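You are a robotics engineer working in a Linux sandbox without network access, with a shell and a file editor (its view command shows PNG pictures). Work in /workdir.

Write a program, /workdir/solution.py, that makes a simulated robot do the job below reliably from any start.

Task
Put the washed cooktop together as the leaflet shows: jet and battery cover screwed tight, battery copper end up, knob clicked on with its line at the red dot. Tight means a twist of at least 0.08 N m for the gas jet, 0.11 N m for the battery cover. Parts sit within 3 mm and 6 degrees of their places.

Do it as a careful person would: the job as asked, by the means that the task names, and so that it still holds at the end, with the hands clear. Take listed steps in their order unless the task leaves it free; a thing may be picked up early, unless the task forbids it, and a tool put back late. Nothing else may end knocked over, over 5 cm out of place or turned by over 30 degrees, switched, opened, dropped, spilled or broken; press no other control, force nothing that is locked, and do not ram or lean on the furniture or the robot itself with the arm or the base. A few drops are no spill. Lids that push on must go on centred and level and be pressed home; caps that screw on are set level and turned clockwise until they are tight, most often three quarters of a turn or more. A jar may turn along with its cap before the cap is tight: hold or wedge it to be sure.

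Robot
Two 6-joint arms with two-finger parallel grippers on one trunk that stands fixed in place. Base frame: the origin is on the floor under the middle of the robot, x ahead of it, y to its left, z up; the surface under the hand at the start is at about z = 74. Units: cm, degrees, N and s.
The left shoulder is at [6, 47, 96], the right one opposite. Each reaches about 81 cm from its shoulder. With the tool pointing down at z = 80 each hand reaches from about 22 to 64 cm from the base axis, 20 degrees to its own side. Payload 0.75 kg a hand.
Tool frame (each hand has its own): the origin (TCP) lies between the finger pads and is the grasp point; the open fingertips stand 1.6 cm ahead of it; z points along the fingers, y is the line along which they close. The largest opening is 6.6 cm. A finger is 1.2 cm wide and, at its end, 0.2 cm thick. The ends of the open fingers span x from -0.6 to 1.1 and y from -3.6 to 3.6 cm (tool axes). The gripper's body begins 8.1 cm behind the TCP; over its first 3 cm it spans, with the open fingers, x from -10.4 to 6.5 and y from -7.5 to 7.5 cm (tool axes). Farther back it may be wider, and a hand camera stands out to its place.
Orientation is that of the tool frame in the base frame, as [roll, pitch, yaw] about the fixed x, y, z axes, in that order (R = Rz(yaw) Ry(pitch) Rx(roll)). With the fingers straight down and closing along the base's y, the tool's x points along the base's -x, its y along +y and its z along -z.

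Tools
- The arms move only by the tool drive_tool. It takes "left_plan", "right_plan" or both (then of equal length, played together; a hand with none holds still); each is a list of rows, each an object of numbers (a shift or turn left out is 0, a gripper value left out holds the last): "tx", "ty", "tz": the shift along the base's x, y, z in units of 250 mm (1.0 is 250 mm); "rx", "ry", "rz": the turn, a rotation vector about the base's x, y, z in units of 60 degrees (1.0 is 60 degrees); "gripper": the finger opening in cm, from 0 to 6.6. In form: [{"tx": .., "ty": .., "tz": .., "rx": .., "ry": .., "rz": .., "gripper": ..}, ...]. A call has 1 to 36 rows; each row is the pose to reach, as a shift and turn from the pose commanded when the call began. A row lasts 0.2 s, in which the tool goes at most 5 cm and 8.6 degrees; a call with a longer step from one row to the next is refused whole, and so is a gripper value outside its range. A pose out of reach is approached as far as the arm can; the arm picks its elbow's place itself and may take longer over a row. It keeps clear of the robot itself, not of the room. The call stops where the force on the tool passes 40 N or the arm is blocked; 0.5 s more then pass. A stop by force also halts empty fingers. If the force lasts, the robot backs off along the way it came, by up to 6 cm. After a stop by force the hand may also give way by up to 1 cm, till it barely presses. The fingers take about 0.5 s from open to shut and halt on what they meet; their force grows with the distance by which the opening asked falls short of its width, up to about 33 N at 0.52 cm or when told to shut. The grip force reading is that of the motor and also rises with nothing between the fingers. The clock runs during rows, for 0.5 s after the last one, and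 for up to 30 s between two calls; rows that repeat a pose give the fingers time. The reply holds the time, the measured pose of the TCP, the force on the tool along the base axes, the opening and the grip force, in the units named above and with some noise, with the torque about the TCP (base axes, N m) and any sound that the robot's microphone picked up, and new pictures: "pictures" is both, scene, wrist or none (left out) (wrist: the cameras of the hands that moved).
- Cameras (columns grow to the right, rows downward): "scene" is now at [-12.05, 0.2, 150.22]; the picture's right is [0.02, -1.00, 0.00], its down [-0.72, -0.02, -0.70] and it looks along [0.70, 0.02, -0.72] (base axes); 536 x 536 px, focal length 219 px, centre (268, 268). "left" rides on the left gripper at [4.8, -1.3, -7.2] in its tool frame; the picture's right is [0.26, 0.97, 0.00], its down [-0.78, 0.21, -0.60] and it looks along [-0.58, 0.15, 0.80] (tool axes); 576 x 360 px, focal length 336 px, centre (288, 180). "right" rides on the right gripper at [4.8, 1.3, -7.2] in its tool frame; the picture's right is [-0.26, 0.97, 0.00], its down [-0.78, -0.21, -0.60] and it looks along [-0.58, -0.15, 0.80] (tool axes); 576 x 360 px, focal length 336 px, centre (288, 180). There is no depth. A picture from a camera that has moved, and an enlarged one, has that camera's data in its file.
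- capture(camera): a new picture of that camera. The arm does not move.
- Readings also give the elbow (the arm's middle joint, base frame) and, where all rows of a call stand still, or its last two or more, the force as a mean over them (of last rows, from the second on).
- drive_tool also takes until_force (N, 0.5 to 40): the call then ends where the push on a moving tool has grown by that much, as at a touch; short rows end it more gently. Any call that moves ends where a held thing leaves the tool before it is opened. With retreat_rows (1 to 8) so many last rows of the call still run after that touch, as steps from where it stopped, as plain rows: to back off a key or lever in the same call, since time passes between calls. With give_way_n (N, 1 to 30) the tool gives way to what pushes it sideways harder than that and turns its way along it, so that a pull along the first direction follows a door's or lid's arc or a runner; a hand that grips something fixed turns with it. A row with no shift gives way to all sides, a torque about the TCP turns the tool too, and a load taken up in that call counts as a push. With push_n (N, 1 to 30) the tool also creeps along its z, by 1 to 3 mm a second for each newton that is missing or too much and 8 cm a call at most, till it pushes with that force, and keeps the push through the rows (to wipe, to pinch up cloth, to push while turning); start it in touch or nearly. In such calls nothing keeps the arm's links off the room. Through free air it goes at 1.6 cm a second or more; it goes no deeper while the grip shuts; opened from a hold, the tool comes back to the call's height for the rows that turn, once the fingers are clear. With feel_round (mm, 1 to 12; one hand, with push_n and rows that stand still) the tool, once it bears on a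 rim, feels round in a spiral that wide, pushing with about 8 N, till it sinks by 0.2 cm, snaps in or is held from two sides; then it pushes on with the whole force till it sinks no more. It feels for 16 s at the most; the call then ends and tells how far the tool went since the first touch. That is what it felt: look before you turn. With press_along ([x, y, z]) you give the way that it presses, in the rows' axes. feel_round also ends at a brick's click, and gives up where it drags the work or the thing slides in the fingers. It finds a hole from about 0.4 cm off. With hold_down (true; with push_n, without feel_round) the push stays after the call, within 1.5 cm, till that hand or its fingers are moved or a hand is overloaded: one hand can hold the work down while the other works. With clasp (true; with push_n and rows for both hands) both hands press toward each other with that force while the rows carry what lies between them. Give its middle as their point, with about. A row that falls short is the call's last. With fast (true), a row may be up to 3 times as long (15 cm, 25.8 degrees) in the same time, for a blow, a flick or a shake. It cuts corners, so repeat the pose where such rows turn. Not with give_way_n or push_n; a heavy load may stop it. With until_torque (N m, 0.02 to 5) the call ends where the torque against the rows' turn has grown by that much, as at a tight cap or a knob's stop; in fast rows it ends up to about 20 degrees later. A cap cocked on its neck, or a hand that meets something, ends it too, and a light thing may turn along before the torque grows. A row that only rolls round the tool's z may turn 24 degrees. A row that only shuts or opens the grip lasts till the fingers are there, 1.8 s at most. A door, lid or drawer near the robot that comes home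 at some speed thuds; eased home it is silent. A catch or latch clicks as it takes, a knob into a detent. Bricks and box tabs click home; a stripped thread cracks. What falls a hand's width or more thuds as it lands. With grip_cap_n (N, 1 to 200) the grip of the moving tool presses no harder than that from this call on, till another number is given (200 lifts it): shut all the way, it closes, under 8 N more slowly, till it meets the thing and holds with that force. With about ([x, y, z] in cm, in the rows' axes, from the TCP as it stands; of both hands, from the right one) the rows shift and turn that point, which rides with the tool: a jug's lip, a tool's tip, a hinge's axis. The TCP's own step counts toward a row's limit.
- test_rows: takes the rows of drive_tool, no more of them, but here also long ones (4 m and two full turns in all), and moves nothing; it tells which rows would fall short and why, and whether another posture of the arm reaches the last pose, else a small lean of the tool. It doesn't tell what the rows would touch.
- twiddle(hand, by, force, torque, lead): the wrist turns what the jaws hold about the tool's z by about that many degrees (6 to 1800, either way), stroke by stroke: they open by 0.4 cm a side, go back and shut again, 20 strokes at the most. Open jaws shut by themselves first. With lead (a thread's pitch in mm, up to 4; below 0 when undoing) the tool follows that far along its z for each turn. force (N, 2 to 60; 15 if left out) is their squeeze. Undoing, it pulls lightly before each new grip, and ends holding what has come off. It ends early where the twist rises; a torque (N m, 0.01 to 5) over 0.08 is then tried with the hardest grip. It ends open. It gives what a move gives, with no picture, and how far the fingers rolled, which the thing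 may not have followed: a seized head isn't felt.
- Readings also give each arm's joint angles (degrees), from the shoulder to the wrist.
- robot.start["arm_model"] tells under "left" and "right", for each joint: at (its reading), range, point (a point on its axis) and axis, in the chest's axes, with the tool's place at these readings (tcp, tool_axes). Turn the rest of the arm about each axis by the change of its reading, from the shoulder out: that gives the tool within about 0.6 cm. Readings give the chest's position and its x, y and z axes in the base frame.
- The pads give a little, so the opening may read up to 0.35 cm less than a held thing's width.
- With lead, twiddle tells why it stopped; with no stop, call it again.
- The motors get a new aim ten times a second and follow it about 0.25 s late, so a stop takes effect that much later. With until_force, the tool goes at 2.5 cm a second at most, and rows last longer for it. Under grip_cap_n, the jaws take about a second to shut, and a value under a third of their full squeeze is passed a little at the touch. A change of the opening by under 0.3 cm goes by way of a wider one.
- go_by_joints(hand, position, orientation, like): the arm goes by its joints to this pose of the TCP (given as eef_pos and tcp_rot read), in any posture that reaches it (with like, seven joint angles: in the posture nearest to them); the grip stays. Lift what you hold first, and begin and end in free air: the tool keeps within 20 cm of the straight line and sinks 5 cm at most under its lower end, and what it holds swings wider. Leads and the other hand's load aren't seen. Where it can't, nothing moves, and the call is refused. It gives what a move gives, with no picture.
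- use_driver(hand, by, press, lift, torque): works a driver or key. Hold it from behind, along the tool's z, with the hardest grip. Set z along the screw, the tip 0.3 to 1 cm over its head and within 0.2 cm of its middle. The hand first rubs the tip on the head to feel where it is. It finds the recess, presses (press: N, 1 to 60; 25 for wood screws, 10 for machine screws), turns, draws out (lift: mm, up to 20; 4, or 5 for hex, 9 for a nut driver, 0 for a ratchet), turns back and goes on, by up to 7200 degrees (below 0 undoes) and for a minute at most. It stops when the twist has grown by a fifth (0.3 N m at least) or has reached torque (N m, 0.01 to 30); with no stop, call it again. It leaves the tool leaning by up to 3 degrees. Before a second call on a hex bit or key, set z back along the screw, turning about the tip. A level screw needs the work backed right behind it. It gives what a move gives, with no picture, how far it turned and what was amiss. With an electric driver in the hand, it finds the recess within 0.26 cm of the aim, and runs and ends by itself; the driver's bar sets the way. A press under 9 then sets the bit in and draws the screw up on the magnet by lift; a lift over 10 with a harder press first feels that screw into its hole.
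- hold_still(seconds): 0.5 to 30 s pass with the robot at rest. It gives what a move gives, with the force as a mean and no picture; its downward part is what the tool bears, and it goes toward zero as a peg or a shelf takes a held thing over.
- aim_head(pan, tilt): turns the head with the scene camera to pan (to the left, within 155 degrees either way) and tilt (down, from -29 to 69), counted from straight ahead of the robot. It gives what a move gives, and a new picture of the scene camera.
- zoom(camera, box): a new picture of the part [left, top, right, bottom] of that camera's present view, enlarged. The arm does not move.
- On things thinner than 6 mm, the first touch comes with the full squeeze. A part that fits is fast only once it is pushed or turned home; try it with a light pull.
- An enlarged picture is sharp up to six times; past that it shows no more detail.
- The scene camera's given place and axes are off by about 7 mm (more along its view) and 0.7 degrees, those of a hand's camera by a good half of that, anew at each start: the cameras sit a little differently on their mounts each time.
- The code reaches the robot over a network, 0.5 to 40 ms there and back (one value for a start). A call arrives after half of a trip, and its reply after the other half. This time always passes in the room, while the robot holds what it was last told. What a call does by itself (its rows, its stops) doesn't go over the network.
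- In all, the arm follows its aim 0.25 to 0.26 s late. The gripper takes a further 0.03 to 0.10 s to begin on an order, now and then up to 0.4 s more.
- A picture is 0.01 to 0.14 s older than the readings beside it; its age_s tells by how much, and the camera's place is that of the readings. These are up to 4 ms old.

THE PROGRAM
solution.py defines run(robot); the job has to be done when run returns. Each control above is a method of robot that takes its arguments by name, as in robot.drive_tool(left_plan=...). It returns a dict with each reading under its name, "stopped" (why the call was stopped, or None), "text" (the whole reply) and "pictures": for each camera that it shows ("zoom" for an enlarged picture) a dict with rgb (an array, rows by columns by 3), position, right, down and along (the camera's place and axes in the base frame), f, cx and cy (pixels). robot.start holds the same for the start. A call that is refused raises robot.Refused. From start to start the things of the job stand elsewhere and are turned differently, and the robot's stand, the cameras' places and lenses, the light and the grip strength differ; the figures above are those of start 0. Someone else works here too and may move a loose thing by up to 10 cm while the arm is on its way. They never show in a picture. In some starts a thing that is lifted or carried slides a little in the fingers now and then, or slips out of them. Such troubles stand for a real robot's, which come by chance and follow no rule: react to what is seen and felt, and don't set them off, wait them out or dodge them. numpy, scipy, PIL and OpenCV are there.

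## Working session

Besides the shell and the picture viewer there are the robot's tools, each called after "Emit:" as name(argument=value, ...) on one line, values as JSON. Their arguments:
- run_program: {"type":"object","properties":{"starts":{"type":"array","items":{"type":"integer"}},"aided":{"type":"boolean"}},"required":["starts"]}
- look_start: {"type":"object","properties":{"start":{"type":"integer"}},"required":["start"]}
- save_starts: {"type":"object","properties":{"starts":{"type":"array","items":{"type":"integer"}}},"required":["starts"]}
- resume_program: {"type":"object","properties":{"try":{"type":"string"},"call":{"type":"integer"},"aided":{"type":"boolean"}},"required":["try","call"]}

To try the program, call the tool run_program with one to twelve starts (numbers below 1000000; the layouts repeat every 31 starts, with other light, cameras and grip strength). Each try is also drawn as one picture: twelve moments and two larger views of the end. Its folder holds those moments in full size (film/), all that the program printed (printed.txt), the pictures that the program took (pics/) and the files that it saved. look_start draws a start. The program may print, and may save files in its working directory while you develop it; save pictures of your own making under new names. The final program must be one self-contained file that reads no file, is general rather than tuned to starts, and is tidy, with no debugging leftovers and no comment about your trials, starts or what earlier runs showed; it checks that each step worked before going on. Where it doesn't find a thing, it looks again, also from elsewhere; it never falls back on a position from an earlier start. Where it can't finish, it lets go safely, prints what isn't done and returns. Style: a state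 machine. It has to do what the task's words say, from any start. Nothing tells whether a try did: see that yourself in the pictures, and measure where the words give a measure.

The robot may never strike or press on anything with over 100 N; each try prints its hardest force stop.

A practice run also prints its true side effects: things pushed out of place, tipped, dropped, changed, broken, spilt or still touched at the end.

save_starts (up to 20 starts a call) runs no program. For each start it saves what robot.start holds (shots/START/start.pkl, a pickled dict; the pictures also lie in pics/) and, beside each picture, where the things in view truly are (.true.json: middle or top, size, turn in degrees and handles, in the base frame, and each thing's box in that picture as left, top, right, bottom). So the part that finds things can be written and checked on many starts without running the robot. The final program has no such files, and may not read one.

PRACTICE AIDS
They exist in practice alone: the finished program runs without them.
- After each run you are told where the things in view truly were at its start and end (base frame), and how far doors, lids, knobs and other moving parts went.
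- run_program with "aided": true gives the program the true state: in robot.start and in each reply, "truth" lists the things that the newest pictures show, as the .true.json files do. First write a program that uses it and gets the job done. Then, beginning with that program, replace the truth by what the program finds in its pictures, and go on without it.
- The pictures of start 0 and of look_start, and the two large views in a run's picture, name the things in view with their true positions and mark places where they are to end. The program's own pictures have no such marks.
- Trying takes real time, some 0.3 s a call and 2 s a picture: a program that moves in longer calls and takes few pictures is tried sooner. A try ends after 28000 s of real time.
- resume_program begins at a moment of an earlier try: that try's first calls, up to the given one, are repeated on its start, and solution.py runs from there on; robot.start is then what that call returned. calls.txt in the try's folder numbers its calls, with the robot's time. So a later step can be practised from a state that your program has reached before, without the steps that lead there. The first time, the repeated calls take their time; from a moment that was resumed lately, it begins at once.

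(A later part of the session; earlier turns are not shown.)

```bash
cd /workdir; tail -8 runs/028_start119/calls.txt | cut -c1-300; ls -la --time-style=full-iso runs/028_start119 | tail -12; ls -la --time-style=full-iso runs/028_start11[4-8]/printed.txt runs/028_start12*/printed.txt; ls -la --time-style=full-iso runs/028_start119/pics | tail -5; dmesg 2>/dev/null | tail -20; cat /sys/fs/cgroup/memory.events /sys/fs/cgroup/memory.max /sys/fs/cgroup/memory.peak 2>/dev/null
```

```text
380 692.6 s zoom
381 692.6 s zoom
382 702.0 s drive_tool
383 702.1 s zoom
384 706.5 s drive_tool
385 706.5 s zoom
386 713.2 s drive_tool
387 716.7 s drive_tool
-rw-r--r--  1 agent agent   90440 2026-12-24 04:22:36.348256727 +0000 o014_check_cup.jpg
-rw-r--r--  1 agent agent 1252142 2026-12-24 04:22:36.351603309 +0000 o014_check_cup.pkl
-rw-r--r--  1 agent agent   79139 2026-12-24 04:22:49.054996186 +0000 o015_closer_ring.jpg
-rw-r--r--  1 agent agent 1251941 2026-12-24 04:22:49.061088190 +0000 o015_closer_ring.pkl
-rw-r--r--  1 agent agent   45988 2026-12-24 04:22:56.769977844 +0000 o016_pick_ring.jpg
-rw-r--r--  1 agent agent  628253 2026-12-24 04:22:56.772666946 +0000 o016_pick_ring.pkl
-rw-r--r--  1 agent agent   79127 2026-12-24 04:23:35.084530738 +0000 o017_closer_ring.jpg
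-rw-r--r--  1 agent agent 1251941 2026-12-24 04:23:35.089799862 +0000 o017_closer_ring.pkl
drwxr-xr-x  2 agent agent   12288 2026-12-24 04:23:34.699209383 +0000 pics
-rw-r--r--  1 agent agent     135 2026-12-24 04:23:08.833629940 +0000 printed.txt
-rw-r--r--  1 agent agent  116954 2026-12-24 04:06:49.000403752 +0000 solution.py
-rw-r--r--  1 agent agent   17788 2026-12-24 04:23:42.889631376 +0000 trace.txt
-rw-r--r-- 1 agent agent   0 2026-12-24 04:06:49.325588626 +0000 runs/028_start114/printed.txt
-rw-r--r-- 1 agent agent   0 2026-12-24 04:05:56.382607356 +0000 runs/028_start115/printed.txt
-rw-r--r-- 1 agent agent 323 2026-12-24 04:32:59.780065680 +0000 runs/028_start116/printed.txt
-rw-r--r-- 1 agent agent  46 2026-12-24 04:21:02.009624591 +0000 runs/028_start117/printed.txt
-rw-r--r-- 1 agent agent   0 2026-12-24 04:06:47.368311544 +0000 runs/028_start118/printed.txt
-rw-r--r-- 1 agent agent  38 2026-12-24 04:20:53.765624243 +0000 runs/028_start120/printed.txt
-rw-r--r-- 1 agent agent  41 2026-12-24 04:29:19.905645591 +0000 runs/028_start121/printed.txt
-rw-r--r-- 1 agent agent   0 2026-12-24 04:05:57.344757785 +0000 runs/028_start122/printed.txt
-rw-r--r-- 1 agent agent  38 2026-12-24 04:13:28.110534707 +0000 runs/028_start123/printed.txt
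-rw-r--r-- 1 agent agent  38 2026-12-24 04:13:39.924963477 +0000 runs/028_start124/printed.txt
-rw-r--r-- 1 agent agent   0 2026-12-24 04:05:55.980039038 +0000 runs/028_start125/printed.txt
-rw-r--r-- 1 agent agent 309369 1970-01-01 00:00:00.000000000 +0000 426_zoom.png
-rw-r--r-- 1 agent agent    197 1970-01-01 00:00:00.000000000 +0000 428_zoom.json
-rw-r--r-- 1 agent agent 328511 1970-01-01 00:00:00.000000000 +0000 428_zoom.png
-rw-r--r-- 1 agent agent    196 1970-01-01 00:00:00.000000000 +0000 430_zoom.json
-rw-r--r-- 1 agent agent 334754 1970-01-01 00:00:00.000000000 +0000 430_zoom.png
```

```bash
cd /workdir; cat src/a_math.py src/b_shapes.py src/c_models.py
```

```text
"""Puts the single-burner cooktop together as its leaflet shows.

Lengths are in cm and angles in degrees. A pose is a 4x4 matrix in the base frame.
"""
import re
from dataclasses import dataclass, replace
from enum import Enum, auto
from functools import cached_property, lru_cache
from itertools import product

import cv2
import numpy as np
from scipy.ndimage import gaussian_filter
from scipy.optimize import least_squares
from scipy.spatial import ConvexHull
from scipy.spatial.transform import Rotation

UP = np.array([0.0, 0.0, 1.0])


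# ---------------------------------------------------------------- poses

def pose(rotation=None, at=(0, 0, 0)):
    T = np.eye(4)
    if rotation is not None:
        T[:3, :3] = rotation
    T[:3, 3] = at
    return T


def shift(x=0.0, y=0.0, z=0.0):
    return pose(at=(x, y, z))


def turn(axis, degrees):
    """A turn about the x, y or z axis (0, 1 or 2)."""
    i, j = (axis + 1) % 3, (axis + 2) % 3
    c, s = np.cos(np.radians(degrees)), np.sin(np.radians(degrees))
    T = np.eye(4)
    T[i, i], T[i, j], T[j, i], T[j, j] = c, -s, s, c
    return T


def inverse(T):
    return pose(T[:3, :3].T, -T[:3, :3].T @ T[:3, 3])


def apply(T, points):
    return np.asarray(points, float) @ T[:3, :3].T + T[:3, 3]


def from_twist(x):
    """The pose for a shift and a rotation vector."""
    return pose(Rotation.from_rotvec(x[3:], degrees=True).as_matrix(), x[:3])


def to_twist(T):
    return np.r_[T[:3, 3], Rotation.from_matrix(T[:3, :3]).as_rotvec(degrees=True)]


def difference(a, b):
    """The shift and turn, along the base's axes, that lead from pose b to pose a."""
    return to_twist(pose(a[:3, :3] @ b[:3, :3].T, a[:3, 3] - b[:3, 3]))


def displaced(T, x):
    """T shifted and turned about its own origin, along the base's axes."""
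    return pose(from_twist(x)[:3, :3] @ T[:3, :3], T[:3, 3] + x[:3])


def norm(v):
    return np.linalg.norm(v, axis=-1)


def unit(v):
    return v / np.maximum(norm(v), 1e-12)[..., None]


def heading(v):
    return np.degrees(np.arctan2(v[1], v[0]))


def tilt(T):
    return np.degrees(np.arccos(np.clip(T[2, 2], -1, 1)))


def leaning(azimuth, lean):
    """The tool pointing down, its fingertips swung out by `lean` towards `azimuth`."""
    return turn(2, azimuth) @ turn(1, 180 - lean)


def corners(xs, ys, zs):
    return np.array(list(product(xs, ys, zs)), float)


def steps(reach, step):
    """Even steps from -reach to reach, with zero among them."""
    count = int(np.ceil(reach / step - 1e-9))
    return np.linspace(-reach, reach, 2 * count + 1)


def uprighted(T, like):
    """The pose `like`, turned about its own z to where it is nearest to T."""
    M = inverse(like) @ T
    return like @ turn(2, heading([M[0, 0] + M[1, 1], M[1, 0] - M[0, 1]]))


# ---------------------------------------------------------------- shapes

class Swept:
    """A solid: a profile of (radius, height) corners swept round the z axis or a rectangle."""

    def __init__(self, colour, profile, at=np.eye(4), sides=32, core=(0, 0)):
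        self.colour, self.back, self.square = colour, inverse(at), sides == 4
        self.profile, self.core = np.array(profile, float), np.array(core, float)
        angles = (np.arange(sides) + 0.5) * 2 * np.pi / sides
        rays = np.c_[np.cos(angles), np.sin(angles)]
        rays = np.sign(rays) if self.square else rays * (1 + 3.3 / sides ** 2)
        rings = [np.c_[np.sign(rays) * core + max(r, 1e-4) * rays, np.full(sides, z)]
                 for r, z in profile]
        self.vertices = apply(at, np.concatenate(rings))
        a = np.arange(len(self.vertices)).reshape(-1, sides)
        b, d = np.roll(a, -1, 1), np.roll(a, -1, 0)
        c = np.roll(b, -1, 0)
        self.faces = np.concatenate([np.stack(f, -1).reshape(-1, 3) for f in ((a, b, c), (a, c, d))])

    def distance(self, points):
        p = apply(self.back, points)
        beyond = np.abs(p[:, :2]) - self.core
        radius = beyond.max(1) if self.square else norm(np.maximum(beyond, 0))
        to = np.c_[radius + 1e-6, p[:, 2]][:, None] - self.profile
        side = np.roll(self.profile, -1, 0) - self.profile
        along = np.clip((to * side).sum(2) / (side * side).sum(1), 0, 1)
        gap = norm(to - along[..., None] * side).min(1)
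        spans = (to[..., 1] < 0) != (to[..., 1] < side[:, 1])
        left = (side[:, 0] * to[..., 1] - side[:, 1] * to[..., 0]) * side[:, 1] > 0
        return np.where((spans & left).sum(1) % 2 == 1, -gap, gap)


class Hull:
    """The convex solid that some points span."""

    def __init__(self, colour, points):
        hull = ConvexHull(points)
        self.colour, self.vertices, self.planes = colour, hull.points, hull.equations
        a, b, c = self.vertices[hull.simplices.T]
        outward = (np.cross(b - a, c - a) * self.planes[:, :3]).sum(1) > 0
        self.faces = np.where(outward[:, None], hull.simplices, hull.simplices[:, ::-1])

    def distance(self, points):
        return (points @ self.planes[:, :3].T + self.planes[:, 3]).max(1)


def block(colour, xs, ys, zs):
    return Hull(colour, corners(xs, ys, zs))


def rod(colour, radius, bottom, top, at=np.eye(4), sides=32):
    return Swept(colour, [(0, bottom), (radius, bottom), (radius, top), (0, top)], at, sides)


def tube(colour, inner, outer, bottom, top, at=np.eye(4), sides=32, core=(0, 0)):
    profile = [(inner, bottom), (outer, bottom), (outer, top), (inner, top)]
    return Swept(colour, profile, at, sides, core)


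class Shape:
    """Solids joined into one body, as a mesh to match with pictures and as a volume to avoid."""

    def __init__(self, *solids):
        self.solids = solids
        self.vertices = np.concatenate([s.vertices for s in solids])
        firsts = np.cumsum([0] + [len(s.vertices) for s in solids])
        self.faces = np.concatenate([s.faces + first for s, first in zip(solids, firsts)])
        self.colours = np.concatenate([[s.colour] * len(s.faces) for s in solids])
        a, b, c = self.vertices[self.faces.T]
        self.areas, self.normals = norm(np.cross(b - a, c - a)) / 2, unit(np.cross(b - a, c - a))
        self.triangles = self.vertices[self.faces[self.areas > 1e-3]]
        self.boxes = np.array([[s.vertices.min(0), s.vertices.max(0)] for s in solids])
        self.centre = (self.vertices.min(0) + self.vertices.max(0)) / 2
        self.radius = norm(self.vertices - self.centre).max()

    @cached_property
    def edges(self):
        """The two ends and the two faces of each edge, and whether it is sharp."""
        ends = np.sort(self.faces[:, [0, 1, 1, 2, 2, 0]].reshape(-1, 2))
        order = np.lexsort(ends.T)
        ends, faces = ends[order[::2]], (order // 3).reshape(-1, 2)
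        flatness = (self.normals[faces[:, 0]] * self.normals[faces[:, 1]]).sum(1)
        keep = (flatness < 0.99999) & (norm(np.subtract(*self.vertices[ends.T])) > 2e-3)
        return self.vertices[ends[keep]], faces[keep], flatness[keep] < 0.88

    @cached_property
    def skin(self):
        """Points spread over the surface, more densely on rare colours, and the face of each."""
        count = np.arange(400) + 0.5
        shares = self.areas / np.array([self.areas[self.colours == c].sum() for c in self.colours]) ** 0.4
        faces = np.searchsorted(np.cumsum(shares), count / len(count) * shares.sum())
        u, v = np.sqrt(count * 0.7549 % 1)[:, None], (count * 0.5698 % 1)[:, None]
        a, b, c = self.vertices[self.faces[faces].T]
        return a * (1 - u) + b * u * (1 - v) + c * u * v, faces

    @cached_property
    def probes(self):
        """Surface points that stand for the body in tests for room."""
        points = np.r_[self.vertices, self.skin[0]]
        cells = np.round(points / max(self.radius / 7, 0.3))
        return points[np.unique(cells, axis=0, return_index=True)[1]]

    @cached_property
    def round(self):
        return all(isinstance(s, Swept) and not s.core.any() for s in self.solids)

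    @cached_property
    def rests(self):
        """The poses in which the body can lie on the level z = 0, but for a turn about z."""
        weight = self.vertices[self.faces].mean(1).T @ self.areas / self.areas.sum()
        planes, rests = ConvexHull(self.vertices.round(3)).equations, [np.eye(4)]
        heights = -planes[:, 3] - planes[:, :3] @ weight
        for plane, height in sorted(zip(planes, heights), key=lambda pair: pair[1]):
            down, apart = plane[:3], np.arccos(np.clip(planes[:, :3] @ plane[:3], -1, 1))
            if heights[apart < np.radians(14)].min() < height - 0.01:
                continue
            if (planes @ np.r_[weight + height * down, 1]).max() > 2e-3:
                continue
            if self.round:
                down = np.array([norm(down[:2]), 0, down[2]])
            if all(rest[2, :3] @ down > -0.95 for rest in rests):
                turned = Rotation.align_vectors([-UP], [down])[0].as_matrix()
                rests.append(pose(turned, (0, 0, -plane[3])))
        return rests

    def distance(self, points, far):
        """How far each point is outside the body; `far` stands for anything farther."""
        gaps = np.full(len(points), float(far))
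        for solid, (low, high) in zip(self.solids, self.boxes):
            near = ((points > low - far) & (points < high + far)).all(1)
            if near.any():
                gaps[near] = np.minimum(gaps[near], solid.distance(points[near]))
        return gaps


@dataclass(eq=False, frozen=True)
class Thing:
    shape: Shape
    pose: np.ndarray

    @cached_property
    def centre(self):
        return apply(self.pose, self.shape.centre)

    @cached_property
    def probes(self):
        return apply(self.pose, self.shape.probes)

    def at(self, T):
        return Thing(self.shape, T)


def gaps_to(things, points, far=2.5):
    """How far each point is from the nearest of the things, up to `far`."""
    gaps = np.full(len(points), float(far))
    for thing in things:
        near = norm(points - thing.centre) < thing.shape.radius + far
        if near.any():
            inside = apply(inverse(thing.pose), points[near])
            gaps[near] = np.minimum(gaps[near], thing.shape.distance(inside, far))
    return gaps


def hidden(eye, points, things):
    """Which of the points the things hide from the eye."""
    lengths, blocked = norm(points - eye), np.zeros(len(points), bool)
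    for thing in things:
        back = inverse(thing.pose)
        rays, origin = unit(points - eye) @ back[:3, :3].T, apply(back, eye)
        to = thing.shape.centre - origin
        passing = norm(to - np.clip(rays @ to, 0, lengths)[:, None] * rays)
        near = np.flatnonzero((passing < thing.shape.radius) & ~blocked)
        if not len(near):
            continue
        a, b, c = (thing.shape.triangles - origin).transpose(1, 0, 2)
        normal = np.cross(b - a, c - a)
        depth = (normal * a).sum(1)
        a, b, c, normal, depth = (v[depth < 0] for v in (a, b, c, normal, depth))
        rays = rays[near]
        i, j = np.nonzero((rays @ np.cross(a, b).T <= 0) & (rays @ np.cross(b, c).T <= 0))
        inside = (rays[i] * np.cross(c, a)[j]).sum(1) <= 0
        before = depth[j] > (rays[i] * normal[j]).sum(1) * (lengths[near[i]] - 0.04)
        blocked[near[i[inside & before]]] = True
    return blocked


# ---------------------------------------------------------------- the things of the job

TABLE_TOP, TRAY_FLOOR, PLATE_HEIGHT = 74.0, 0.4, 6.8

# The cooktop's frame lies on its plate, in the middle of the burner, with x towards the back.
STEM, RED_DOT, WELL = shift(-14, -6.8), shift(-11.2, -6.8), shift(-14.3, 7.2)
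SOCKETS = [turn(2, 72 * k) @ shift(9.4) @ turn(2, 180) for k in range(5)]
COOKTOP = Shape(
    block("grey", (-18.5, 11.5), (-12.5, 12.5), (-2.8, 0)),
    Swept("white", [(2.12, 0.01), (2.62, 0.01), (2.62, 0.7), (2.24, 0.7), (2.12, 0.58)]),
    rod("brass", 0.3, 0.01, 0.8, sides=12),
    rod("brass", 0.3, 0.01, 1.35, STEM, sides=12),
    rod("red", 0.35, 0, 0.012, RED_DOT, sides=12),
    tube("dark", 0.8, 1.05, 0.01, 1.0, WELL),
    *[tube("dark", 0.62, 0.92, 0.01, 1.8, at, sides=4, core=(0.3, 0)) for at in SOCKETS])
COOKTOP_TRIM = Shape(*COOKTOP.solids[1:], block("grey", (-18.5, -18.4), (-12.5, 12.5), (-2.8, 0)),
                     *[block("grey", (-18.5, 11.5), (y - 0.05, y + 0.05), (-2.8, 0)) for y in (-12.5, 12.5)])
COOKTOP_FOOT = Shape(block("red", (-17.5, 10.5), (-11.5, 11.5), (-PLATE_HEIGHT, -2.8)))

# Each part's frame lies in the middle of its foot, with z up when it is in its place.
JET = Shape(Swept("brass", [(0, 0), (0.89, 0), (0.89, 1.6), (0, 2.04)], sides=24))
GUARD = Shape(Swept("dark", [(2.76, 0), (6.8, 0), (7.2, 1.7), (7.0, 1.7), (6.6, 0.2), (2.76, 0.2)],
                    sides=48))
CUP = Shape(Swept("white", [(1.3, 0), (2.02, 0), (2.02, 2.3), (2.9, 2.3), (2.9, 3.2), (2.02, 3.2),
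                            (2.02, 3.68), (1.9, 3.8), (1.42, 3.8), (1.3, 3.68)]))
RING = Shape(tube("brass", 2.13, 2.9, 0, 1.4))
CROWN = Shape(Swept("brass", [(0.6, 0), (1.15, 0), (1.15, 0.8), (1.7, 0.8), (1.7, 3.0), (0.6, 3.0)]))
CAP = Shape(Swept("dark", [(0, 0), (0.48, 0), (0.48, 0.7), (1.9, 0.7), (1.9, 1.6), (1.1, 1.74),
                           (0, 1.8)]))
SUPPORT = Shape(
    block("dark", (-0.78, 0.78), (-0.5, 0.5), (0, 8.4)),
    Hull("dark", np.r_[corners([0.78], (-0.5, 0.5), (6.2, 8.4)),
                       corners([5.4], (-0.5, 0.5), (7.5, 8.3))]))
BATTERY = Shape(rod("blue", 0.7, 0, 3.3, sides=24), rod("copper", 0.7, 3.3, 4.88, sides=24),
                rod("grey", 0.27, 4.88, 5.0, sides=12))
KNOB = Shape(rod("dark", 2.1, 0, 0.8), rod("dark", 0.72, 0.81, 1.55, sides=16),
             block("dark", (-1.96, 1.96), (-0.55, 0.55), (0.81, 2.78)),
             block("white", (0.6, 1.85), (-0.16, 0.16), (2.781, 2.795)))
COVER = Shape(Swept("dark", [(0, 2.25), (1.12, 2.25), (1.12, 0), (1.48, 0), (1.48, 2.46), (1.34, 2.6),
                             (0, 2.6)]))

TRAY_RIM = Swept("cream", [(1.7, 0), (2.1, 0), (2.3, 1.6), (2.0, 1.6), (1.7, TRAY_FLOOR)],
                 core=(13.7, 13.2))
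TRAY_BOTTOM = Hull("cream", [(*corner[:2] * 1.01, z) for corner in TRAY_RIM.vertices[:32]
                             for z in (0.01, TRAY_FLOOR)])
RACK_SLOTS = [shift(-10.5 + 6 * (k % 3), 4.5 - 13 * (k // 3), TRAY_FLOOR) @ turn(2, 90)
              for k in range(5)]
TRAY = Shape(TRAY_RIM, TRAY_BOTTOM)
RACK = Shape(tube("grey", 0.85, 1.3, TRAY_FLOOR, 2.3, shift(2.4, -8.4), sides=16),
             tube("grey", 0.6, 1.25, TRAY_FLOOR, 1.5, shift(9.6, 9.0), sides=16),
             *[tube("grey", 0.62, 0.92, 0, 3.0, at, sides=4, core=(0.3, 0)) for at in RACK_SLOTS])
RACK_TRAY = Shape(*TRAY.solids, *RACK.solids)
LEAFLET = Shape(Hull("paper", np.r_[corners((0, 0.3), (-21.2, 21.2), [0]),
                                    corners((15.6, 15.9), (-21.2, 21.2), [25.8])]))
TABLE = Shape(block("wood", (15, 130), (-100, 100), (-5, 0)))
TABLE_EDGE = Shape(block("wood", (-35, 35), (0, 3), (-0.01, 0)))
WALL = Shape(block("grey", (-90, 70), (-10, 0), (0, 90)))


# ---------------------------------------------------------------- the robot's own shape

def finger_section(z, opening, side):
    """The four corners of a finger at a place along the tool's z."""
    part = (1.6 - z) / 5.8
    xs = (-0.133 - 2.07 * part, 0.856 + 1.16 * part)
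    ys = np.array([0.573 * part, 0.165 + 2.57 * part]) + opening / 2
    return corners(xs, side * ys, [z])


@lru_cache(maxsize=None)
def finger_shape(opening):
    return Shape(*[Hull("dark", np.r_[finger_section(1.6, opening, side),
                                      finger_section(-4.2, opening, side)]) for side in (-1, 1)])


@lru_cache(maxsize=None)
def knuckle_shape(opening):
    ys = np.array([0.3, 3.0]) + opening / 2
    return Shape(*[Hull("dark", np.r_[finger_section(-3.4, opening, side),
                                      corners((-2.8, 2.8), side * ys, (-5.4, -8.1))])
                   for side in (-1, 1)])


@lru_cache(maxsize=None)
def palm_shape(camera_side):
    """The gripper's rail and motor, the hand camera, and the bracket opposite to it."""
    return Shape(block("dark", (-3.1, 3.1), (-7.5, 7.5), (-11, -8.1)),
                 block("dark", (-3.2, 3.2), (-3.2, 3.2), (-22, -11)),
                 block("dark", (4.2, 6.6), np.array([-1.2, 1.2]) + 1.4 * camera_side, (-9.4, -7.3)),
                 block("dark", (-10.4, -3), (-2.3, 2.3), (-15, -9.3)))


LINK = Shape(rod("dark", 4.5, -2, 32, sides=8))
TRUNK = Shape(block("dark", (-30, 19), (-62, 62), (60, 83.5)),
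              *[rod("dark", 9, 83, 101, shift(6, y), sides=12) for y in (-47, 47)])


# ---------------------------------------------------------------- the leaflet's steps

@dataclass(eq=False)
class Step:
    name: str
    shape: Shape
    place: np.ndarray       # on the cooktop
    entry: float            # the height over its place at which the part meets what takes it
    fastening: str = None
    let_go: float = 0.1     # the height over its place down to which the fingers lower it
    slack: float = 0.3      # how much higher it may stick
    twist: float = 0.0      # the torque (N m) at which it counts as tight
    turns: float = 0.0      # how many turns its thread has

    @property
    def hover(self):
        return self.entry + 0.7


STEPS = [
    Step("gas jet", JET, shift(), 0.8, "screw", let_go=0.3, twist=0.08, turns=3),
    Step("drip guard", GUARD, shift(), 1.8),
    Step("burner cup", CUP, shift(), 1.8),
    Step("flame ring", RING, shift(z=3.2), 0.6),
    Step("burner crown", CROWN, shift(z=3.0), 1.6),
    Step("burner cap", CAP, shift(z=5.3), 0.7),
    *[Step(f"pan support {k + 1}", SUPPORT, SOCKETS[k], 1.8) for k in (0, 1, 4, 2, 3)],
    Step("battery", BATTERY, WELL @ shift(z=-2.8), 3.8, let_go=0.6),
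    Step("knob", KNOB, STEM, 1.35, "click", slack=0.5),
    Step("battery cover", COVER, WELL @ shift(z=0.1), 2.2, "screw", let_go=0.4, twist=0.11, turns=2),
]
```

```bash
cd /workdir; cat src/d_vision.py src/f_calib.py
```

```text
# ---------------------------------------------------------------- pictures

DIRECTIONS = 8
COLOURS = ["dark", "brass", "copper", "blue", "white", "cream", "wood"]
FINE = 0.2      # the step of a close search
NO_SHIFT = np.zeros((1, 3))
CONTRAST = {CUP: 0.55, GUARD: 0.8}      # these have fainter edges than the other parts


def ramp(x, zero, one):
    return np.clip((x - zero) / (one - zero), 0, 1)


def given_place(picture):
    axes = np.column_stack([picture["right"], picture["down"], picture["along"]])
    return pose(Rotation.from_matrix(axes).as_matrix(), picture["position"])


class View:
    """A picture with its camera's pose, how that shows plain steel, and the robot's body then."""

    def __init__(self, picture, place, steel=None, body=()):
        self.rgb = np.asarray(picture["rgb"], np.float32)
        self.f, self.middle = picture["f"], np.array([picture["cx"], picture["cy"]])
        self.size = np.array(self.rgb.shape[1::-1])
        self.place, self.steel, self.body = place, steel, body

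    @cached_property
    def halved(self):
        rgb = cv2.resize(self.rgb[:self.size[1] // 2 * 2, :self.size[0] // 2 * 2], None,
                         fx=0.5, fy=0.5, interpolation=cv2.INTER_AREA)
        cx, cy = self.middle / 2
        return View(dict(rgb=rgb, f=self.f / 2, cx=cx, cy=cy), self.place, self.steel, self.body)

    def coarsened(self, point, step):
        """The view, shrunk till a step at that point is about three pixels long."""
        fine = step > 4 * self.pixel_size(point) and self.size.min() > 80
        return self.halved.coarsened(point, step) if fine else self

    @property
    def eye(self):
        return self.place[:3, 3]

    def carry(self, move):
        """Moves the view along with a thing in it that has moved since."""
        self.place, self.body = move @ self.place, [thing.at(move @ thing.pose) for thing in self.body]

    def project(self, points):
        p = (points - self.eye) @ self.place[:3, :3]
        return self.middle + self.f * p[..., :2] / np.maximum(p[..., 2:], 1e-3)

    def rays(self, pixels):
        flat = (np.asarray(pixels, float) - self.middle) / self.f
        return np.concatenate([flat, np.ones_like(flat[..., :1])], -1) @ self.place[:3, :3].T

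    def on_level(self, pixels, z):
        rays = self.rays(pixels)
        return self.eye + rays * (z - self.eye[2]) / np.minimum(rays[..., 2:], -1e-3)

    def shows(self, points, border=3):
        pixels = self.project(points)
        return ((pixels > border) & (pixels < self.size - border)).all(-1)

    def hides(self, points, things):
        return hidden(self.eye, points, [*things, *self.body])

    def pixel_size(self, point):
        return norm(point - self.eye) / self.f

    def read(self, image, pixels, *layer):
        x, y = np.moveaxis(np.clip(pixels, 0, self.size - 1).astype(int), -1, 0)
        return image[(*layer, y, x)]

    @cached_property
    def smooth(self):
        return cv2.GaussianBlur(self.rgb, (0, 0), 0.7)

    @cached_property
    def edge_maps(self):
        """For each direction, how clearly an edge with that normal passes near each pixel."""
        image = np.log(cv2.GaussianBlur(self.rgb, (0, 0), 1.0) + 12)
        gx, gy = cv2.Sobel(image, -1, 1, 0) / 8, cv2.Sobel(image, -1, 0, 1) / 8
        xx, xy, yy = (gx * gx).sum(2), (gx * gy).sum(2), (gy * gy).sum(2)
        maps = []
        for angle in np.arange(DIRECTIONS) * np.pi / DIRECTIONS:
            c, s = float(np.cos(angle)), float(np.sin(angle))
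            across = np.maximum(c * c * xx + 2 * c * s * xy + s * s * yy, 0)
            clear = np.maximum(np.sqrt(across) - np.sqrt(np.maximum(xx + yy - across, 0)), 0)
            clear = cv2.dilate(clear / (clear + 0.06), np.ones((3, 3), np.uint8))
            clear = cv2.GaussianBlur(clear, (0, 0), 1.2)
            maps.append(clear - 0.5 * cv2.blur(clear, (25, 25)))
        return np.array(maps)

    @cached_property
    def colour_maps(self):
        """For each of COLOURS, how well each pixel goes with it."""
        r, g, b = np.moveaxis(np.log((self.smooth + 4) / (self.steel + 4)), -1, 0)
        red, yellow, light = r - g, g - b, np.maximum(np.maximum(r, g), b)
        return np.array([
            ramp(light, -0.5, -0.85) * ramp(np.abs(yellow), 0.6, 0.3),
            ramp(yellow, 0.4, 0.6) * ramp(red - 0.3 * yellow, 0.22, 0.12),
            ramp(red, 0.33, 0.42) * ramp(red - 0.3 * yellow, 0.12, 0.22),
            ramp(yellow, -0.08, -0.2) * ramp(light, -1.9, -1.5),
            ramp(light, -1.0, -0.6) * ramp(yellow, 0.13, 0.03),
            ramp(light, -0.8, -0.4) * ramp(np.abs(yellow - 0.1), 0.1, 0.05),
            ramp(np.abs(red - 0.28), 0.15, 0.08) * ramp(np.abs(yellow - 0.31), 0.22, 0.12)])

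    def covered(self, things):
        """A mask of the pixels that the things and the robot take up."""
        mask = np.zeros(self.size[::-1], np.uint8)
        for thing in [*things, *self.body]:
            triangles = apply(thing.pose, thing.shape.triangles)
            ahead = ((triangles - self.eye) @ self.place[:3, 2]).min(1) > 0.5
            for triangle in self.project(triangles[ahead]).astype(np.int32):
                cv2.fillConvexPoly(mask, triangle, 1)
        return cv2.dilate(mask, np.ones((5, 5), np.uint8)) > 0

    def edges_near(self, pixels, normals, reach):
        """How far along each normal the four clearest edges lie; infinite where there are fewer."""
        offsets = np.arange(-reach - 1.5, reach + 1.51, 0.5)
        line = pixels[:, None] + offsets[:, None] * normals[:, None] - 0.5
        sideways = normals[:, None, ::-1] * (1.5, -1.5)
        colours = sum(cv2.remap(self.smooth, (line + k * sideways).astype(np.float32), None,
                                cv2.INTER_LINEAR, borderMode=cv2.BORDER_REPLICATE)
                      for k in (-1, 0, 1)) / 3
        slope = norm(colours[:, 4:] - colours[:, :-4]) / 3.46
        before, here, after = slope[:, :-2], slope[:, 1:-1], slope[:, 2:]
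        strength = here / (colours[:, 3:-3].mean(2) + 25) * ((here > before) & (here >= after))
        found = offsets[3:-3] + (before - after) / np.minimum(before - 2 * here + after, -1e-9) / 4
        best = np.argsort(-strength, 1)[:, :4]
        found, strength = np.take_along_axis(found, best, 1), np.take_along_axis(strength, best, 1)
        return np.where(strength > np.maximum(0.012, strength[:, :1] / 4), found, np.inf)


def outline(view, thing, others, count):
    """Points on the thing's edges that the view shows, with their normals in the picture."""
    ends, faces, sharp = thing.shape.edges
    eye = apply(inverse(thing.pose), view.eye)
    facing = (thing.shape.normals[faces] * (eye - ends[:, :1])).sum(2) > 0
    rim = facing[:, 0] != facing[:, 1]
    ends = apply(thing.pose, ends[rim | (sharp & facing[:, 0])])
    lengths = view.f * norm(unit(ends[:, 1] - view.eye) - unit(ends[:, 0] - view.eye))
    total = np.r_[0, np.cumsum(lengths)]
    marks = np.arange(1.0, total[-1], max(total[-1] / (5 * count), 2.0))
    edge = np.searchsorted(total, marks) - 1
    along = ends[edge, 1] - ends[edge, 0]
    points = ends[edge, 0] + along * ((marks - total[edge]) / lengths[edge])[:, None]
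    keep = np.flatnonzero(view.shows(points))
    keep = keep[::len(keep) // (2 * count) + 1]
    keep = keep[~view.hides(points[keep], [thing, *others])]
    points, along = points[keep], along[keep]
    tangent = unit(view.project(points + 1e-3 * along) - view.project(points))
    return points, tangent[:, ::-1] * (-1, 1)


def surface(view, thing, others):
    """Points on the thing's surface that the view shows, their colours, and the share not hidden."""
    points, faces = thing.shape.skin
    points, normals = apply(thing.pose, points), thing.shape.normals[faces] @ thing.pose[:3, :3].T
    facing = np.flatnonzero((normals * unit(view.eye - points)).sum(1) > 0.3)
    facing = facing[~hidden(view.eye, points[facing], [thing])]
    shown = facing[view.shows(points[facing])]
    shown = shown[~view.hides(points[shown], others)]
    return points[shown], thing.shape.colours[faces[shown]], len(shown) / max(len(facing), 1)


@dataclass
class Fit:
    pose: np.ndarray
    agreement: float        # the share of the visible outline that lies on edges in the pictures
    information: np.ndarray


def refine(thing, views, others, spread, frame=None, reaches=(6, 4, 3, 2)):
    """Moves a thing till its edges lie on those in the pictures.

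    `spread` is how far it is expected to be off, as a shift and a turn in `frame`.
    """
    frame = pose(at=thing.pose[:3, 3]) if frame is None else frame
    prior = np.diag(1 / np.square(spread))
    moved, fit = np.zeros(6), Fit(thing.pose, 0.0, np.zeros((6, 6)))
    for reach in reaches:
        slopes, offsets = [], []
        for view in views:
            points, normals = outline(view, thing.at(fit.pose), others, 200)
            if len(points) < 8:
                continue
            p = apply(inverse(view.place), points)
            slope = np.c_[normals, -(normals * p[:, :2]).sum(1) / p[:, 2]] * view.f / p[:, 2:]
            slope = slope @ view.place[:3, :3].T @ frame[:3, :3]
            arms = apply(inverse(frame), points) - moved[:3]
            slopes.append(np.c_[slope, np.radians(np.cross(arms, slope))])
            offsets.append(view.edges_near(view.project(points), normals, reach))
        if not slopes:
            break
        slopes, offsets = np.concatenate(slopes), np.minimum(np.concatenate(offsets), 1e3)
        step = np.zeros(6)
        for scale in np.geomspace(max(reach / 1.5, 1), max(reach / 5, 0.8), 8):
            misses = offsets - (slopes @ step)[:, None]
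            misses = np.take_along_axis(misses, np.abs(misses).argmin(1)[:, None], 1)[:, 0]
            weighted = slopes.T / (1 + (misses / scale) ** 2) ** 2 / 9
            information = weighted @ slopes
            step += np.linalg.solve(information + prior, weighted @ misses - prior @ (moved + step))
        moved += step
        fit = Fit(frame @ from_twist(moved) @ inverse(frame) @ thing.pose,
                  float(np.mean(np.abs(misses) < 1.2)), information)
    return fit


def edge_scores(view, thing, others, shifts, count=60):
    """For each shift of the thing, how well its outline meets edges in the picture."""
    points, normals = outline(view, thing, others, count)
    if len(points) < 8:
        return np.zeros(len(shifts))
    layer = np.round(np.arctan2(normals[:, 1], normals[:, 0]) / np.pi * DIRECTIONS).astype(int)
    pixels = view.project(points + shifts[:, None])
    return view.read(view.edge_maps, pixels, layer % DIRECTIONS).mean(1).clip(0)


def likeness(views, thing, others, step, shifts=NO_SHIFT):
    """For each shift of the thing, how well the views go with its edges and its colours."""
    total, shares = np.zeros(len(shifts)), 0
    for view in views:
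        view = view.coarsened(thing.centre, step)
        points, colours, share = surface(view, thing, others)
        fits, weights = 0, 0
        for layer, colour in enumerate(COLOURS):
            coloured = points[colours == colour]
            if len(coloured):
                pixels = view.project(coloured[::len(coloured) // 40 + 1] + shifts[:, None])
                fits += len(coloured) ** 0.5 * view.read(view.colour_maps, pixels, layer).mean(1)
                weights += len(coloured) ** 0.5
        if weights:
            total += share * edge_scores(view, thing, others, shifts) * fits / weights
            shares += share
    return total / max(shares, 0.5) / CONTRAST.get(thing.shape, 1)


def snap(views, guesses, others, reach, spread, frame=None, step=None):
    """The thing as it goes best with the views, and how well, starting from several guesses.

    Each guess is tried at shifts of up to `reach`, along the axes of `frame` that are free to move.
    """
    step = step or guesses[0].shape.radius / 8
    axes = np.eye(3) if frame is None else frame[:3, :3]
    shifts = corners(*[steps(limit, step) for limit in reach]) @ axes.T
    ranked = []
    for guess in guesses:
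        scores = likeness(views, guess, others, step, shifts)
        ranked.append((scores.max(), guess.at(pose(at=shifts[scores.argmax()]) @ guess.pose)))
    ranked.sort(key=lambda pair: -pair[0])
    results = []
    for score, thing in ranked[:6]:
        if score < 0.7 * ranked[0][0]:
            break
        widest = np.clip(step / min(view.pixel_size(thing.centre) for view in views), 3, 16)
        reaches = np.round(np.geomspace(widest, 2, 4 if widest < 8 else 6))
        fit = refine(thing, views, others, spread, frame, reaches)
        thing = thing.at(fit.pose)
        results.append((thing, np.sqrt(fit.agreement * likeness(views, thing, others, step / 2)[0])))
    return max(results, key=lambda pair: pair[1])


def confirm(views, thing, others, reach, spread, frame=None):
    """As `snap`, for a thing whose pose is nearly known: a shift needs good evidence."""
    near, far = (snap(views, [thing], others, limits, spread, frame, FINE) for limits in ((0, 0, 0), reach))
    return far if far[1] > near[1] + 0.05 else near


def line_up(view, thing, angle, spread):
    """Fits a large thing in one view whose camera may be turned by up to `angle` from its pose."""
    middle = view.eye + view.place[:3, 2] * norm(thing.centre - view.eye)
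    frame, distance = pose(view.place[:3, :3], middle), norm(middle - view.eye)
    across = steps(distance * np.radians(angle), 3 * distance / view.f)
    shifts = corners(across, across, [0]) @ frame[:3, :3].T
    best = (-1, None)
    for roll, depth in product(steps(angle / 2, 2.5), steps(angle / 4, 1.2)):
        T = frame @ shift(z=depth) @ turn(2, roll) @ inverse(frame) @ thing.pose
        scores = edge_scores(view, thing.at(T), [], shifts, 100)
        if scores.max() > best[0]:
            best = (scores.max(), pose(at=shifts[scores.argmax()]) @ T)
    return refine(thing.at(best[1]), [view], [], spread, reaches=(12, 8, 6, 4, 3, 2))


def register(view, landmark, others, point):
    """Corrects a view's pose by a known thing that it shows round a point; tells how well that went."""
    fit = refine(landmark, [view], others, [0.15, 0.15, 0.15, 0.3, 0.3, 0.3], pose(at=point))
    view.place = landmark.pose @ inverse(fit.pose) @ view.place
    return fit.agreement


def plate_colour(view, cooktop):
    points = apply(cooktop, corners(np.linspace(-17, 10, 14), np.linspace(-11, 11, 12), [0.02]))
    points = points[view.shows(points)]
    return np.median(view.read(view.smooth, view.project(points[~view.hides(points, [])])), 0)


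# ---------------------------------------------------------------- calibration

# How far an arm's joint zeros, camera mount and footing are expected to be off.
ARM_ERRORS = np.array([2.5] * 6 + [0.4] * 3 + [0.35] * 3 + [0.1, 0.1, 0.3, 0.3, 0.3, 0.1])
# Views of the cooktop that tell those errors apart: azimuth, lean, roll, distance.
CALIBRATION_VIEWS = [(0, 10, 0, 26), (0, 10, 50, 20), (-45, 45, 50, 36), (45, 45, 50, 36),
                     (45, 45, 100, 27), (45, 30, -50, 27), (0, 10, -100, 20), (0, 45, -100, 36),
                     (-45, 45, -100, 27)]


def viewpoint(arm, target, azimuth, lean, roll, distance, radius=0.0):
    """The tool pose that has a target in view just beyond the fingertips.

    The azimuth counts from the way from the shoulder to the target, positive towards the middle.
    """
    T = leaning(heading(target - arm.chain.shoulder) - arm.outward * azimuth, lean)
    T = T @ turn(2, -arm.outward * roll)
    ray = unit(np.array([0, max(radius / distance - 0.47, -0.3), 1]))
    return pose(at=target - apply(T @ arm.mount, distance * ray)) @ T


@dataclass
class Sighting:
    """The cooktop as a hand camera saw it from one posture."""
    arm: Arm
    q: np.ndarray
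    seen: np.ndarray
    weights: np.ndarray


def calibrate(arms, sightings, cooktop):
    """Sets the arms' errors that fit the sightings; returns the cooktop's pose and the misfits."""

    def unpack(x):
        for arm, errors in zip(arms, x[3:].reshape(len(arms), -1)):
            arm.set_errors(errors)
        return displaced(cooktop, np.array([x[0], x[1], 0, 0, 0, x[2]]))

    def misfits(x):
        T = unpack(x)
        return np.array([s.weights @ difference(s.arm.tool_at(s.q) @ s.arm.mount @ s.seen, T)
                         for s in sightings])

    spread = np.r_[3.0, 3.0, 3.0, np.tile(ARM_ERRORS, len(arms))]
    x = least_squares(lambda x: np.r_[misfits(x).ravel(), x / spread], np.zeros(len(spread)),
                      loss="soft_l1", f_scale=2.0, x_scale=spread, max_nfev=30).x
    return unpack(x), norm(misfits(x))
```

```bash
cd /workdir; cat src/e_arm.py
```

```text
# ---------------------------------------------------------------- arms

JOINT_LOW = np.array([-170, -98, 28, -168, 6, -168])
JOINT_HIGH = np.array([170, 70.1, 165, 168, 121, 168])
JOINT_PLAY = np.array([0.08, 0.80, 0.22, 0.16, 0.16, 0.16])   # a joint trails its command by this
JOINT_SAG = np.array([0, -1.0, -0.4, 0, 0, 0])                # and rests this far beyond it
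JOINT_SWEEP = np.array([1.0, 1.0, 0.7, 0.3, 0.35, 0.15])      # cm that the hand moves for a degree
WIDEST = 6.6


class Trouble(Exception):
    """A step did not go as it should."""


class Chain:
    """The kinematics of an arm, as its motors reckon them."""

    def __init__(self, model, chest):
        points = np.array(model["point"])
        self.shoulder = points[1] + chest
        self.upper, self.fore = norm(points[3] - points[1]), norm(points[5] - points[3])
        self.hand = norm(np.array(model["tcp"]) - points[5])
        self.crook = np.degrees(np.arccos(np.clip(self.fore / self.upper, 0, 1)))

    def links(self, q):
        """The poses of the upper arm, the forearm and the tool, each with z along it."""
        upper = pose(at=self.shoulder) @ turn(2, q[0]) @ turn(1, q[1] + self.crook)
        fore = upper @ shift(z=self.upper) @ turn(1, q[2] - self.crook)
        tool = fore @ shift(z=self.fore) @ turn(2, q[3]) @ turn(1, q[4]) @ turn(2, q[5])
        return upper, fore, tool @ shift(z=self.hand)

    def tool(self, q):
        return self.links(q)[2]

    def joints(self, T):
        wrist = T[:3, 3] - self.hand * T[:3, 2] - self.shoulder
        a, b = self.upper, self.fore
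        bend = np.arccos(np.clip((wrist @ wrist - a * a - b * b) / (2 * a * b), -1, 1))
        drop = np.arctan2(norm(wrist[:2]), wrist[2]) - np.arctan2(b * np.sin(bend), a + b * np.cos(bend))
        swing, drop, bend = heading(wrist), np.degrees(drop), np.degrees(bend)
        M = (turn(2, swing) @ turn(1, drop + bend)).T @ T
        rest = np.arctan2(M[1, 2], M[0, 2]), np.arccos(min(M[2, 2], 1)), np.arctan2(M[2, 1], -M[2, 0])
        return np.r_[swing, drop - self.crook, bend + self.crook, np.degrees(rest)]


def allowed(q):
    return bool(((q >= JOINT_LOW) & (q <= JOINT_HIGH)).all())


def taken_up(lag, ways):
    """The lags of joints that turn in some directions: at least their play."""
    return np.where((ways * JOINT_PLAY - lag) * ways > 0, ways * JOINT_PLAY, lag)


def unloaded(lag):
    return np.clip(lag, -1.25 * JOINT_PLAY, 1.25 * JOINT_PLAY)


class Arm:
    """One arm with its hand and camera. Its poses are true ones, by way of its calibration."""

    def __init__(self, rig, side):
        self.rig, self.side = rig, side
        self.outward = 1 if side == "left" else -1
        self.chain = Chain(rig.reply["arm_model"][side], np.array(rig.reply["chest position"]))
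        self.palm = palm_shape(-self.outward)
        picture = rig.reply["pictures"][side]
        self.given_mount = inverse(self.read_pose()) @ given_place(picture)
        self.lens = {key: picture[key] for key in ("f", "cx", "cy")}
        self.aim = self.q       # the posture that the arm would settle in if it had no play
        self.steel = None
        self.shunned = []       # tool poses in which the present step has had trouble
        self.set_errors(np.zeros(18))
        self.parked = self.joints_for(shift(30, 46 * self.outward, 104) @ leaning(0, 10))

    def set_errors(self, errors):
        """Takes on errors of the joints' zeros, of the camera's mount and of the arm's footing."""
        at = pose(at=self.chain.shoulder)
        self.zeros, self.mount = errors[:6], self.given_mount @ from_twist(errors[6:12])
        self.footing = at @ from_twist(errors[12:]) @ inverse(at)

    def reading(self, name):
        return self.rig.reply[f"{self.side}_{name}"]

    def read_pose(self):
        turned = Rotation.from_euler("xyz", self.reading("tcp_rot"), degrees=True)
        return pose(turned.as_matrix(), self.reading("eef_pos"))

    @property
    def q(self):
        return self.chain.joints(self.read_pose())

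    @property
    def opening(self):
        return float(np.clip(self.reading("grip_width"), 0, WIDEST))

    @property
    def tool(self):
        return self.tool_at(self.q)

    @property
    def is_parked(self):
        return np.abs(self.q - self.parked).max() < 4

    def tool_at(self, q):
        return self.footing @ self.chain.tool(q + self.zeros)

    def joints_for(self, T):
        return self.chain.joints(inverse(self.footing) @ T) - self.zeros

    def reaches(self, T):
        return allowed(self.joints_for(T))

    def fingers(self, T=None, opening=None):
        T = self.tool if T is None else T
        opening = round(self.opening if opening is None else opening, 2)
        return [Thing(finger_shape(opening), T), Thing(knuckle_shape(opening), T)]

    def body(self, q=None):
        """The arm and its hand as things, but for the fingers."""
        upper, fore, tool = self.chain.links((self.q if q is None else q) + self.zeros)
        return [Thing(shape, self.footing @ T)
                for shape, T in ((self.palm, tool), (LINK, fore), (LINK, upper))]

    def whole(self):
        return self.fingers() + self.body()

    def send(self, shifts, **options):
        """Plays rows, each a shift and turn from the present command, and maybe an opening."""
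        scale = dict(tx=25, ty=25, tz=25, rx=60, ry=60, rz=60, gripper=1)
        rows = [{key: float(value / scale[key]) for key, value in zip(scale, row)} for row in shifts]
        return self.rig.call("drive_tool", **{f"{self.side}_plan": rows}, **options)

    def follow(self, path, opening=None, pushing=False, **options):
        """Leads the joints along at most 28 postures, taking up their play on the way.

        With `pushing`, the command stays as far ahead of the arm as it has got by now.
        """
        last, stretch, rows = self.q, np.zeros(6), [np.zeros(6)]
        command = self.chain.tool(self.aim + JOINT_SAG)
        lag = self.aim - last if pushing else unloaded(self.aim - last)
        for q in path:
            move = np.where(np.abs(q - last) > 0.06, q - last, 0)
            lag = taken_up(lag, np.sign(move))
            last, stretch = last + move, move + stretch * (move * stretch >= 0)
            row = difference(self.chain.tool(q + lag + JOINT_SAG), command)
            count = int(max(norm((row - rows[-1]).reshape(2, 3)) / (4.9, 8.4))) + 1
            rows += list(np.linspace(rows[-1], row, count + 1)[1:])
        rows = [row if opening is None else np.r_[row, opening] for row in rows[1:]]
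        reply = self.send(rows + rows[-1:], **options)
        short, way = path[-1] - self.q, np.sign(stretch)
        lag = taken_up(short + lag, way * ((stretch - short) * way > 0.1))
        self.aim = self.q + (-JOINT_SAG if reply["stopped"] else lag if pushing else unloaded(lag))
        return reply["stopped"]

    def relax(self):
        """Takes the command back to where the arm stands, so that no motor pulls."""
        q = self.q
        row = difference(self.chain.tool(q + JOINT_SAG), self.chain.tool(self.aim + JOINT_SAG))
        self.aim = self.q - JOINT_SAG if self.send([row] * 2)["stopped"] else q

    def move(self, path, opening=None, pushing=False):
        stopped = self.follow(path, opening, pushing)
        if stopped:
            raise Trouble(f"the {self.side} arm was stopped: {stopped}")

    def travel(self, postures, opening=None):
        """Goes through some postures in free air, gathering and losing speed gently."""
        postures = np.array([self.q, *postures])
        fine = np.concatenate([np.linspace(a, b, 16, endpoint=False)
                               for a, b in zip(postures, postures[1:])] + [postures[-1:]])
        tools = [self.chain.tool(q) for q in fine]
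        moves = [difference(a, b) for a, b in zip(tools, tools[1:])]
        costs = [max(norm(move[:3]) / 2.8, norm(move[3:]) / 5.5, np.abs(dq).max() / 8.0, 1e-6)
                 for move, dq in zip(moves, np.diff(fine, axis=0))]
        total = np.r_[0, np.cumsum(costs)]
        count = int(total[-1]) + 3
        speeds = np.minimum(np.minimum(np.arange(1, count + 1), np.arange(count, 0, -1)), 2.5)
        marks = np.cumsum(speeds) / speeds.sum() * total[-1]
        path = np.array([np.interp(marks, total, joint) for joint in fine.T]).T
        for piece in np.array_split(path, -(-count // 28)):
            self.move(piece, opening)

    def slide(self, goal, step=0.7):
        """Takes the tool straight to a pose nearby."""
        start = self.tool
        move = difference(goal, start)
        count = min(int(max(norm(move[:3]) / step, norm(move[3:]) / 3)) + 1, 28)
        self.move([self.joints_for(displaced(start, move * (k + 1) / count)) for k in range(count)])

    def steering(self, tip, shoulder=True):
        """The matrix from a small move of a frame that rides on the tool to the joints' moves.

        The wrist does as much as it can, since it has less play than shoulder and elbow.
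        """
        q, here = self.q, self.tool @ tip
        weights = np.diag(1 / np.array([0.03, 0.03, 0.06, 1, 1, 1]))
        slopes = [100 * difference(self.tool_at(q + dq) @ tip, here) for dq in np.eye(6) / 100]
        sparing = np.diag([0, 3 if shoulder else 1000, 2, 0, 0, 0])
        return np.linalg.pinv(np.r_[weights @ np.transpose(slopes), sparing])[:, :6] @ weights

    def nudge(self, wanted, tip, pushing=False, stride=(0, 0, 0)):
        """Makes a small shift and turn of a frame that rides on the tool, and a stride of the arm."""
        whole = self.joints_for(shift(*stride) @ self.tool) - self.q
        dq = whole + self.steering(tip) @ wanted
        if dq[1] * (self.aim - self.q)[1] < 0 and abs(dq[1]) < 0.17:
            dq = whole + self.steering(tip, shoulder=False) @ wanted
        self.move([self.q + dq], pushing=pushing)

    def circle(self, tip, radius):
        """Takes a frame that rides on the tool round a small level circle, keeping the push."""
        steering = self.steering(tip, shoulder=False)[:, :2]
        ring = [turn(2, angle)[:2, 0] * radius for angle in range(0, 390, 30)] + [np.zeros(2)]
        self.move([self.q + steering @ point for point in ring], pushing=True)

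    def settle(self, goal, tip=np.eye(4), within=0.08):
        """Corrects the arm's sag and play till a frame that rides on the tool is at its goal."""
        if norm(difference(goal, self.tool @ tip) / (0.8, 0.8, 0.8, 4, 4, 4)) > 1:
            self.slide(goal @ inverse(tip))
        asked, start = np.zeros(3), self.tool @ tip
        for attempt in range(8):
            error = difference(goal, self.tool @ tip)
            held_up = norm(asked - difference(self.tool @ tip, start)[:3]) > 1.3
            if held_up or norm(error / (1, 1, 2, 25, 25, 25)) < within * (1 + 0.1 * attempt):
                break
            self.nudge(0.8 * error, tip)
            asked += 0.8 * error[:3]

    def advance(self, goal, tip=np.eye(4), away=UP, mouth=0.0, slack=np.inf):
        """Takes a frame that rides on the tool along a line to its goal, or till it bears on something.

        It stops to centre just before the distance `mouth`, and feels for the way in if it is held
        up by more than `slack`. Returns how far from the goal it stays.
        """
        short, pauses, radii = 0.0, 0, [0.15, 0.25, 0.35]
        while True:
            error = difference(goal, self.tool @ tip)
            left, step = -error[:3] @ away, 0.0
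            error[:3] += left * away
            if left < 0.06 or short > 0.55 and (left < slack or not radii):
                return left
            if short > 0.55:
                self.circle(tip, radii.pop(0))
            else:
                if 0 < left - mouth < 0.45 and norm(error[:3]) > 0.07 and pauses < 4 * bool(mouth):
                    pauses += 1
                else:
                    step = 0.2 if short > 0.15 else min(left + 0.03, 0.5 if left - mouth > 1.5 else 0.3)
                x, y, z = -step * away
                self.nudge(0.7 * error + (0, 0, z, 0, 0, 0), tip, pushing=True, stride=(x, y, 0))
            gained = left - difference(self.tool @ tip, goal)[:3] @ away
            short = 0.0 if gained > 0.15 else max(short + step - gained, 0)

    def swing(self, point, angle, **options):
        """Turns the tool about the upright through a point; tells why it was stopped, if it was."""
        axis, start = pose(at=point), self.tool
        return self.follow([self.joints_for(axis @ turn(2, part) @ inverse(axis) @ start)
                            for part in np.linspace(0, angle, int(abs(angle) / 5) + 2)[1:]], **options)

    def grip(self, opening):
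        for _ in range(3):
            stopped = self.send([[0, 0, 0, 0, 0, 0, opening]] * 2)["stopped"]
            if stopped:
                self.aim = self.q - JOINT_SAG
            elif self.opening > opening - 0.3:
                return
        raise Trouble(f"the {self.side} hand's fingers are held up")

    def look(self, target=None, radius=None):
        """A picture of the hand's camera, enlarged round a target if there is one."""
        return self.rig.look(self.side, self.lens, lambda: self.tool @ self.mount, self.steel,
                             target, radius)


class Rig:
    """The robot, and the newest readings that it gave."""

    def __init__(self, robot):
        self.robot, self.reply, self.sounds = robot, dict(robot.start), []
        self.left, self.right = Arm(self, "left"), Arm(self, "right")
        self.arms = (self.left, self.right)

    def other(self, arm):
        return self.left if arm is self.right else self.right

    def call(self, control, **arguments):
        try:
            reply = getattr(self.robot, control)(**arguments)
        except self.robot.Refused as refusal:
            raise Trouble(f"the robot refused: {refusal}")
        self.reply.update(reply)
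        self.sounds += re.findall(r"\w+", " ".join(re.findall(r"heard: (.*)", reply["text"])))
        return reply

    def look(self, camera, lens, place, steel, target=None, radius=None):
        """A view by a camera, enlarged round a target if a radius is given."""
        box = None
        if radius:
            p = apply(inverse(place()), target)
            middle = np.array([lens["cx"], lens["cy"]])
            share = max(lens["f"] * radius * norm(p) / p[2] ** 2 / middle[1], 1 / 6)
            if p[2] > 0 and share < 0.9:
                half = middle * share
                at = np.clip(middle + lens["f"] * p[:2] / p[2], half, 2 * middle - half)
                box = [round(float(edge), 2) for edge in np.r_[at - half, at + half]]
        if box:
            picture = self.call("zoom", camera=camera, box=box)["pictures"]["zoom"]
        else:
            picture = self.call("capture", camera=camera)["pictures"][camera]
        return View(picture, place(), steel, self.left.whole() + self.right.whole())
```

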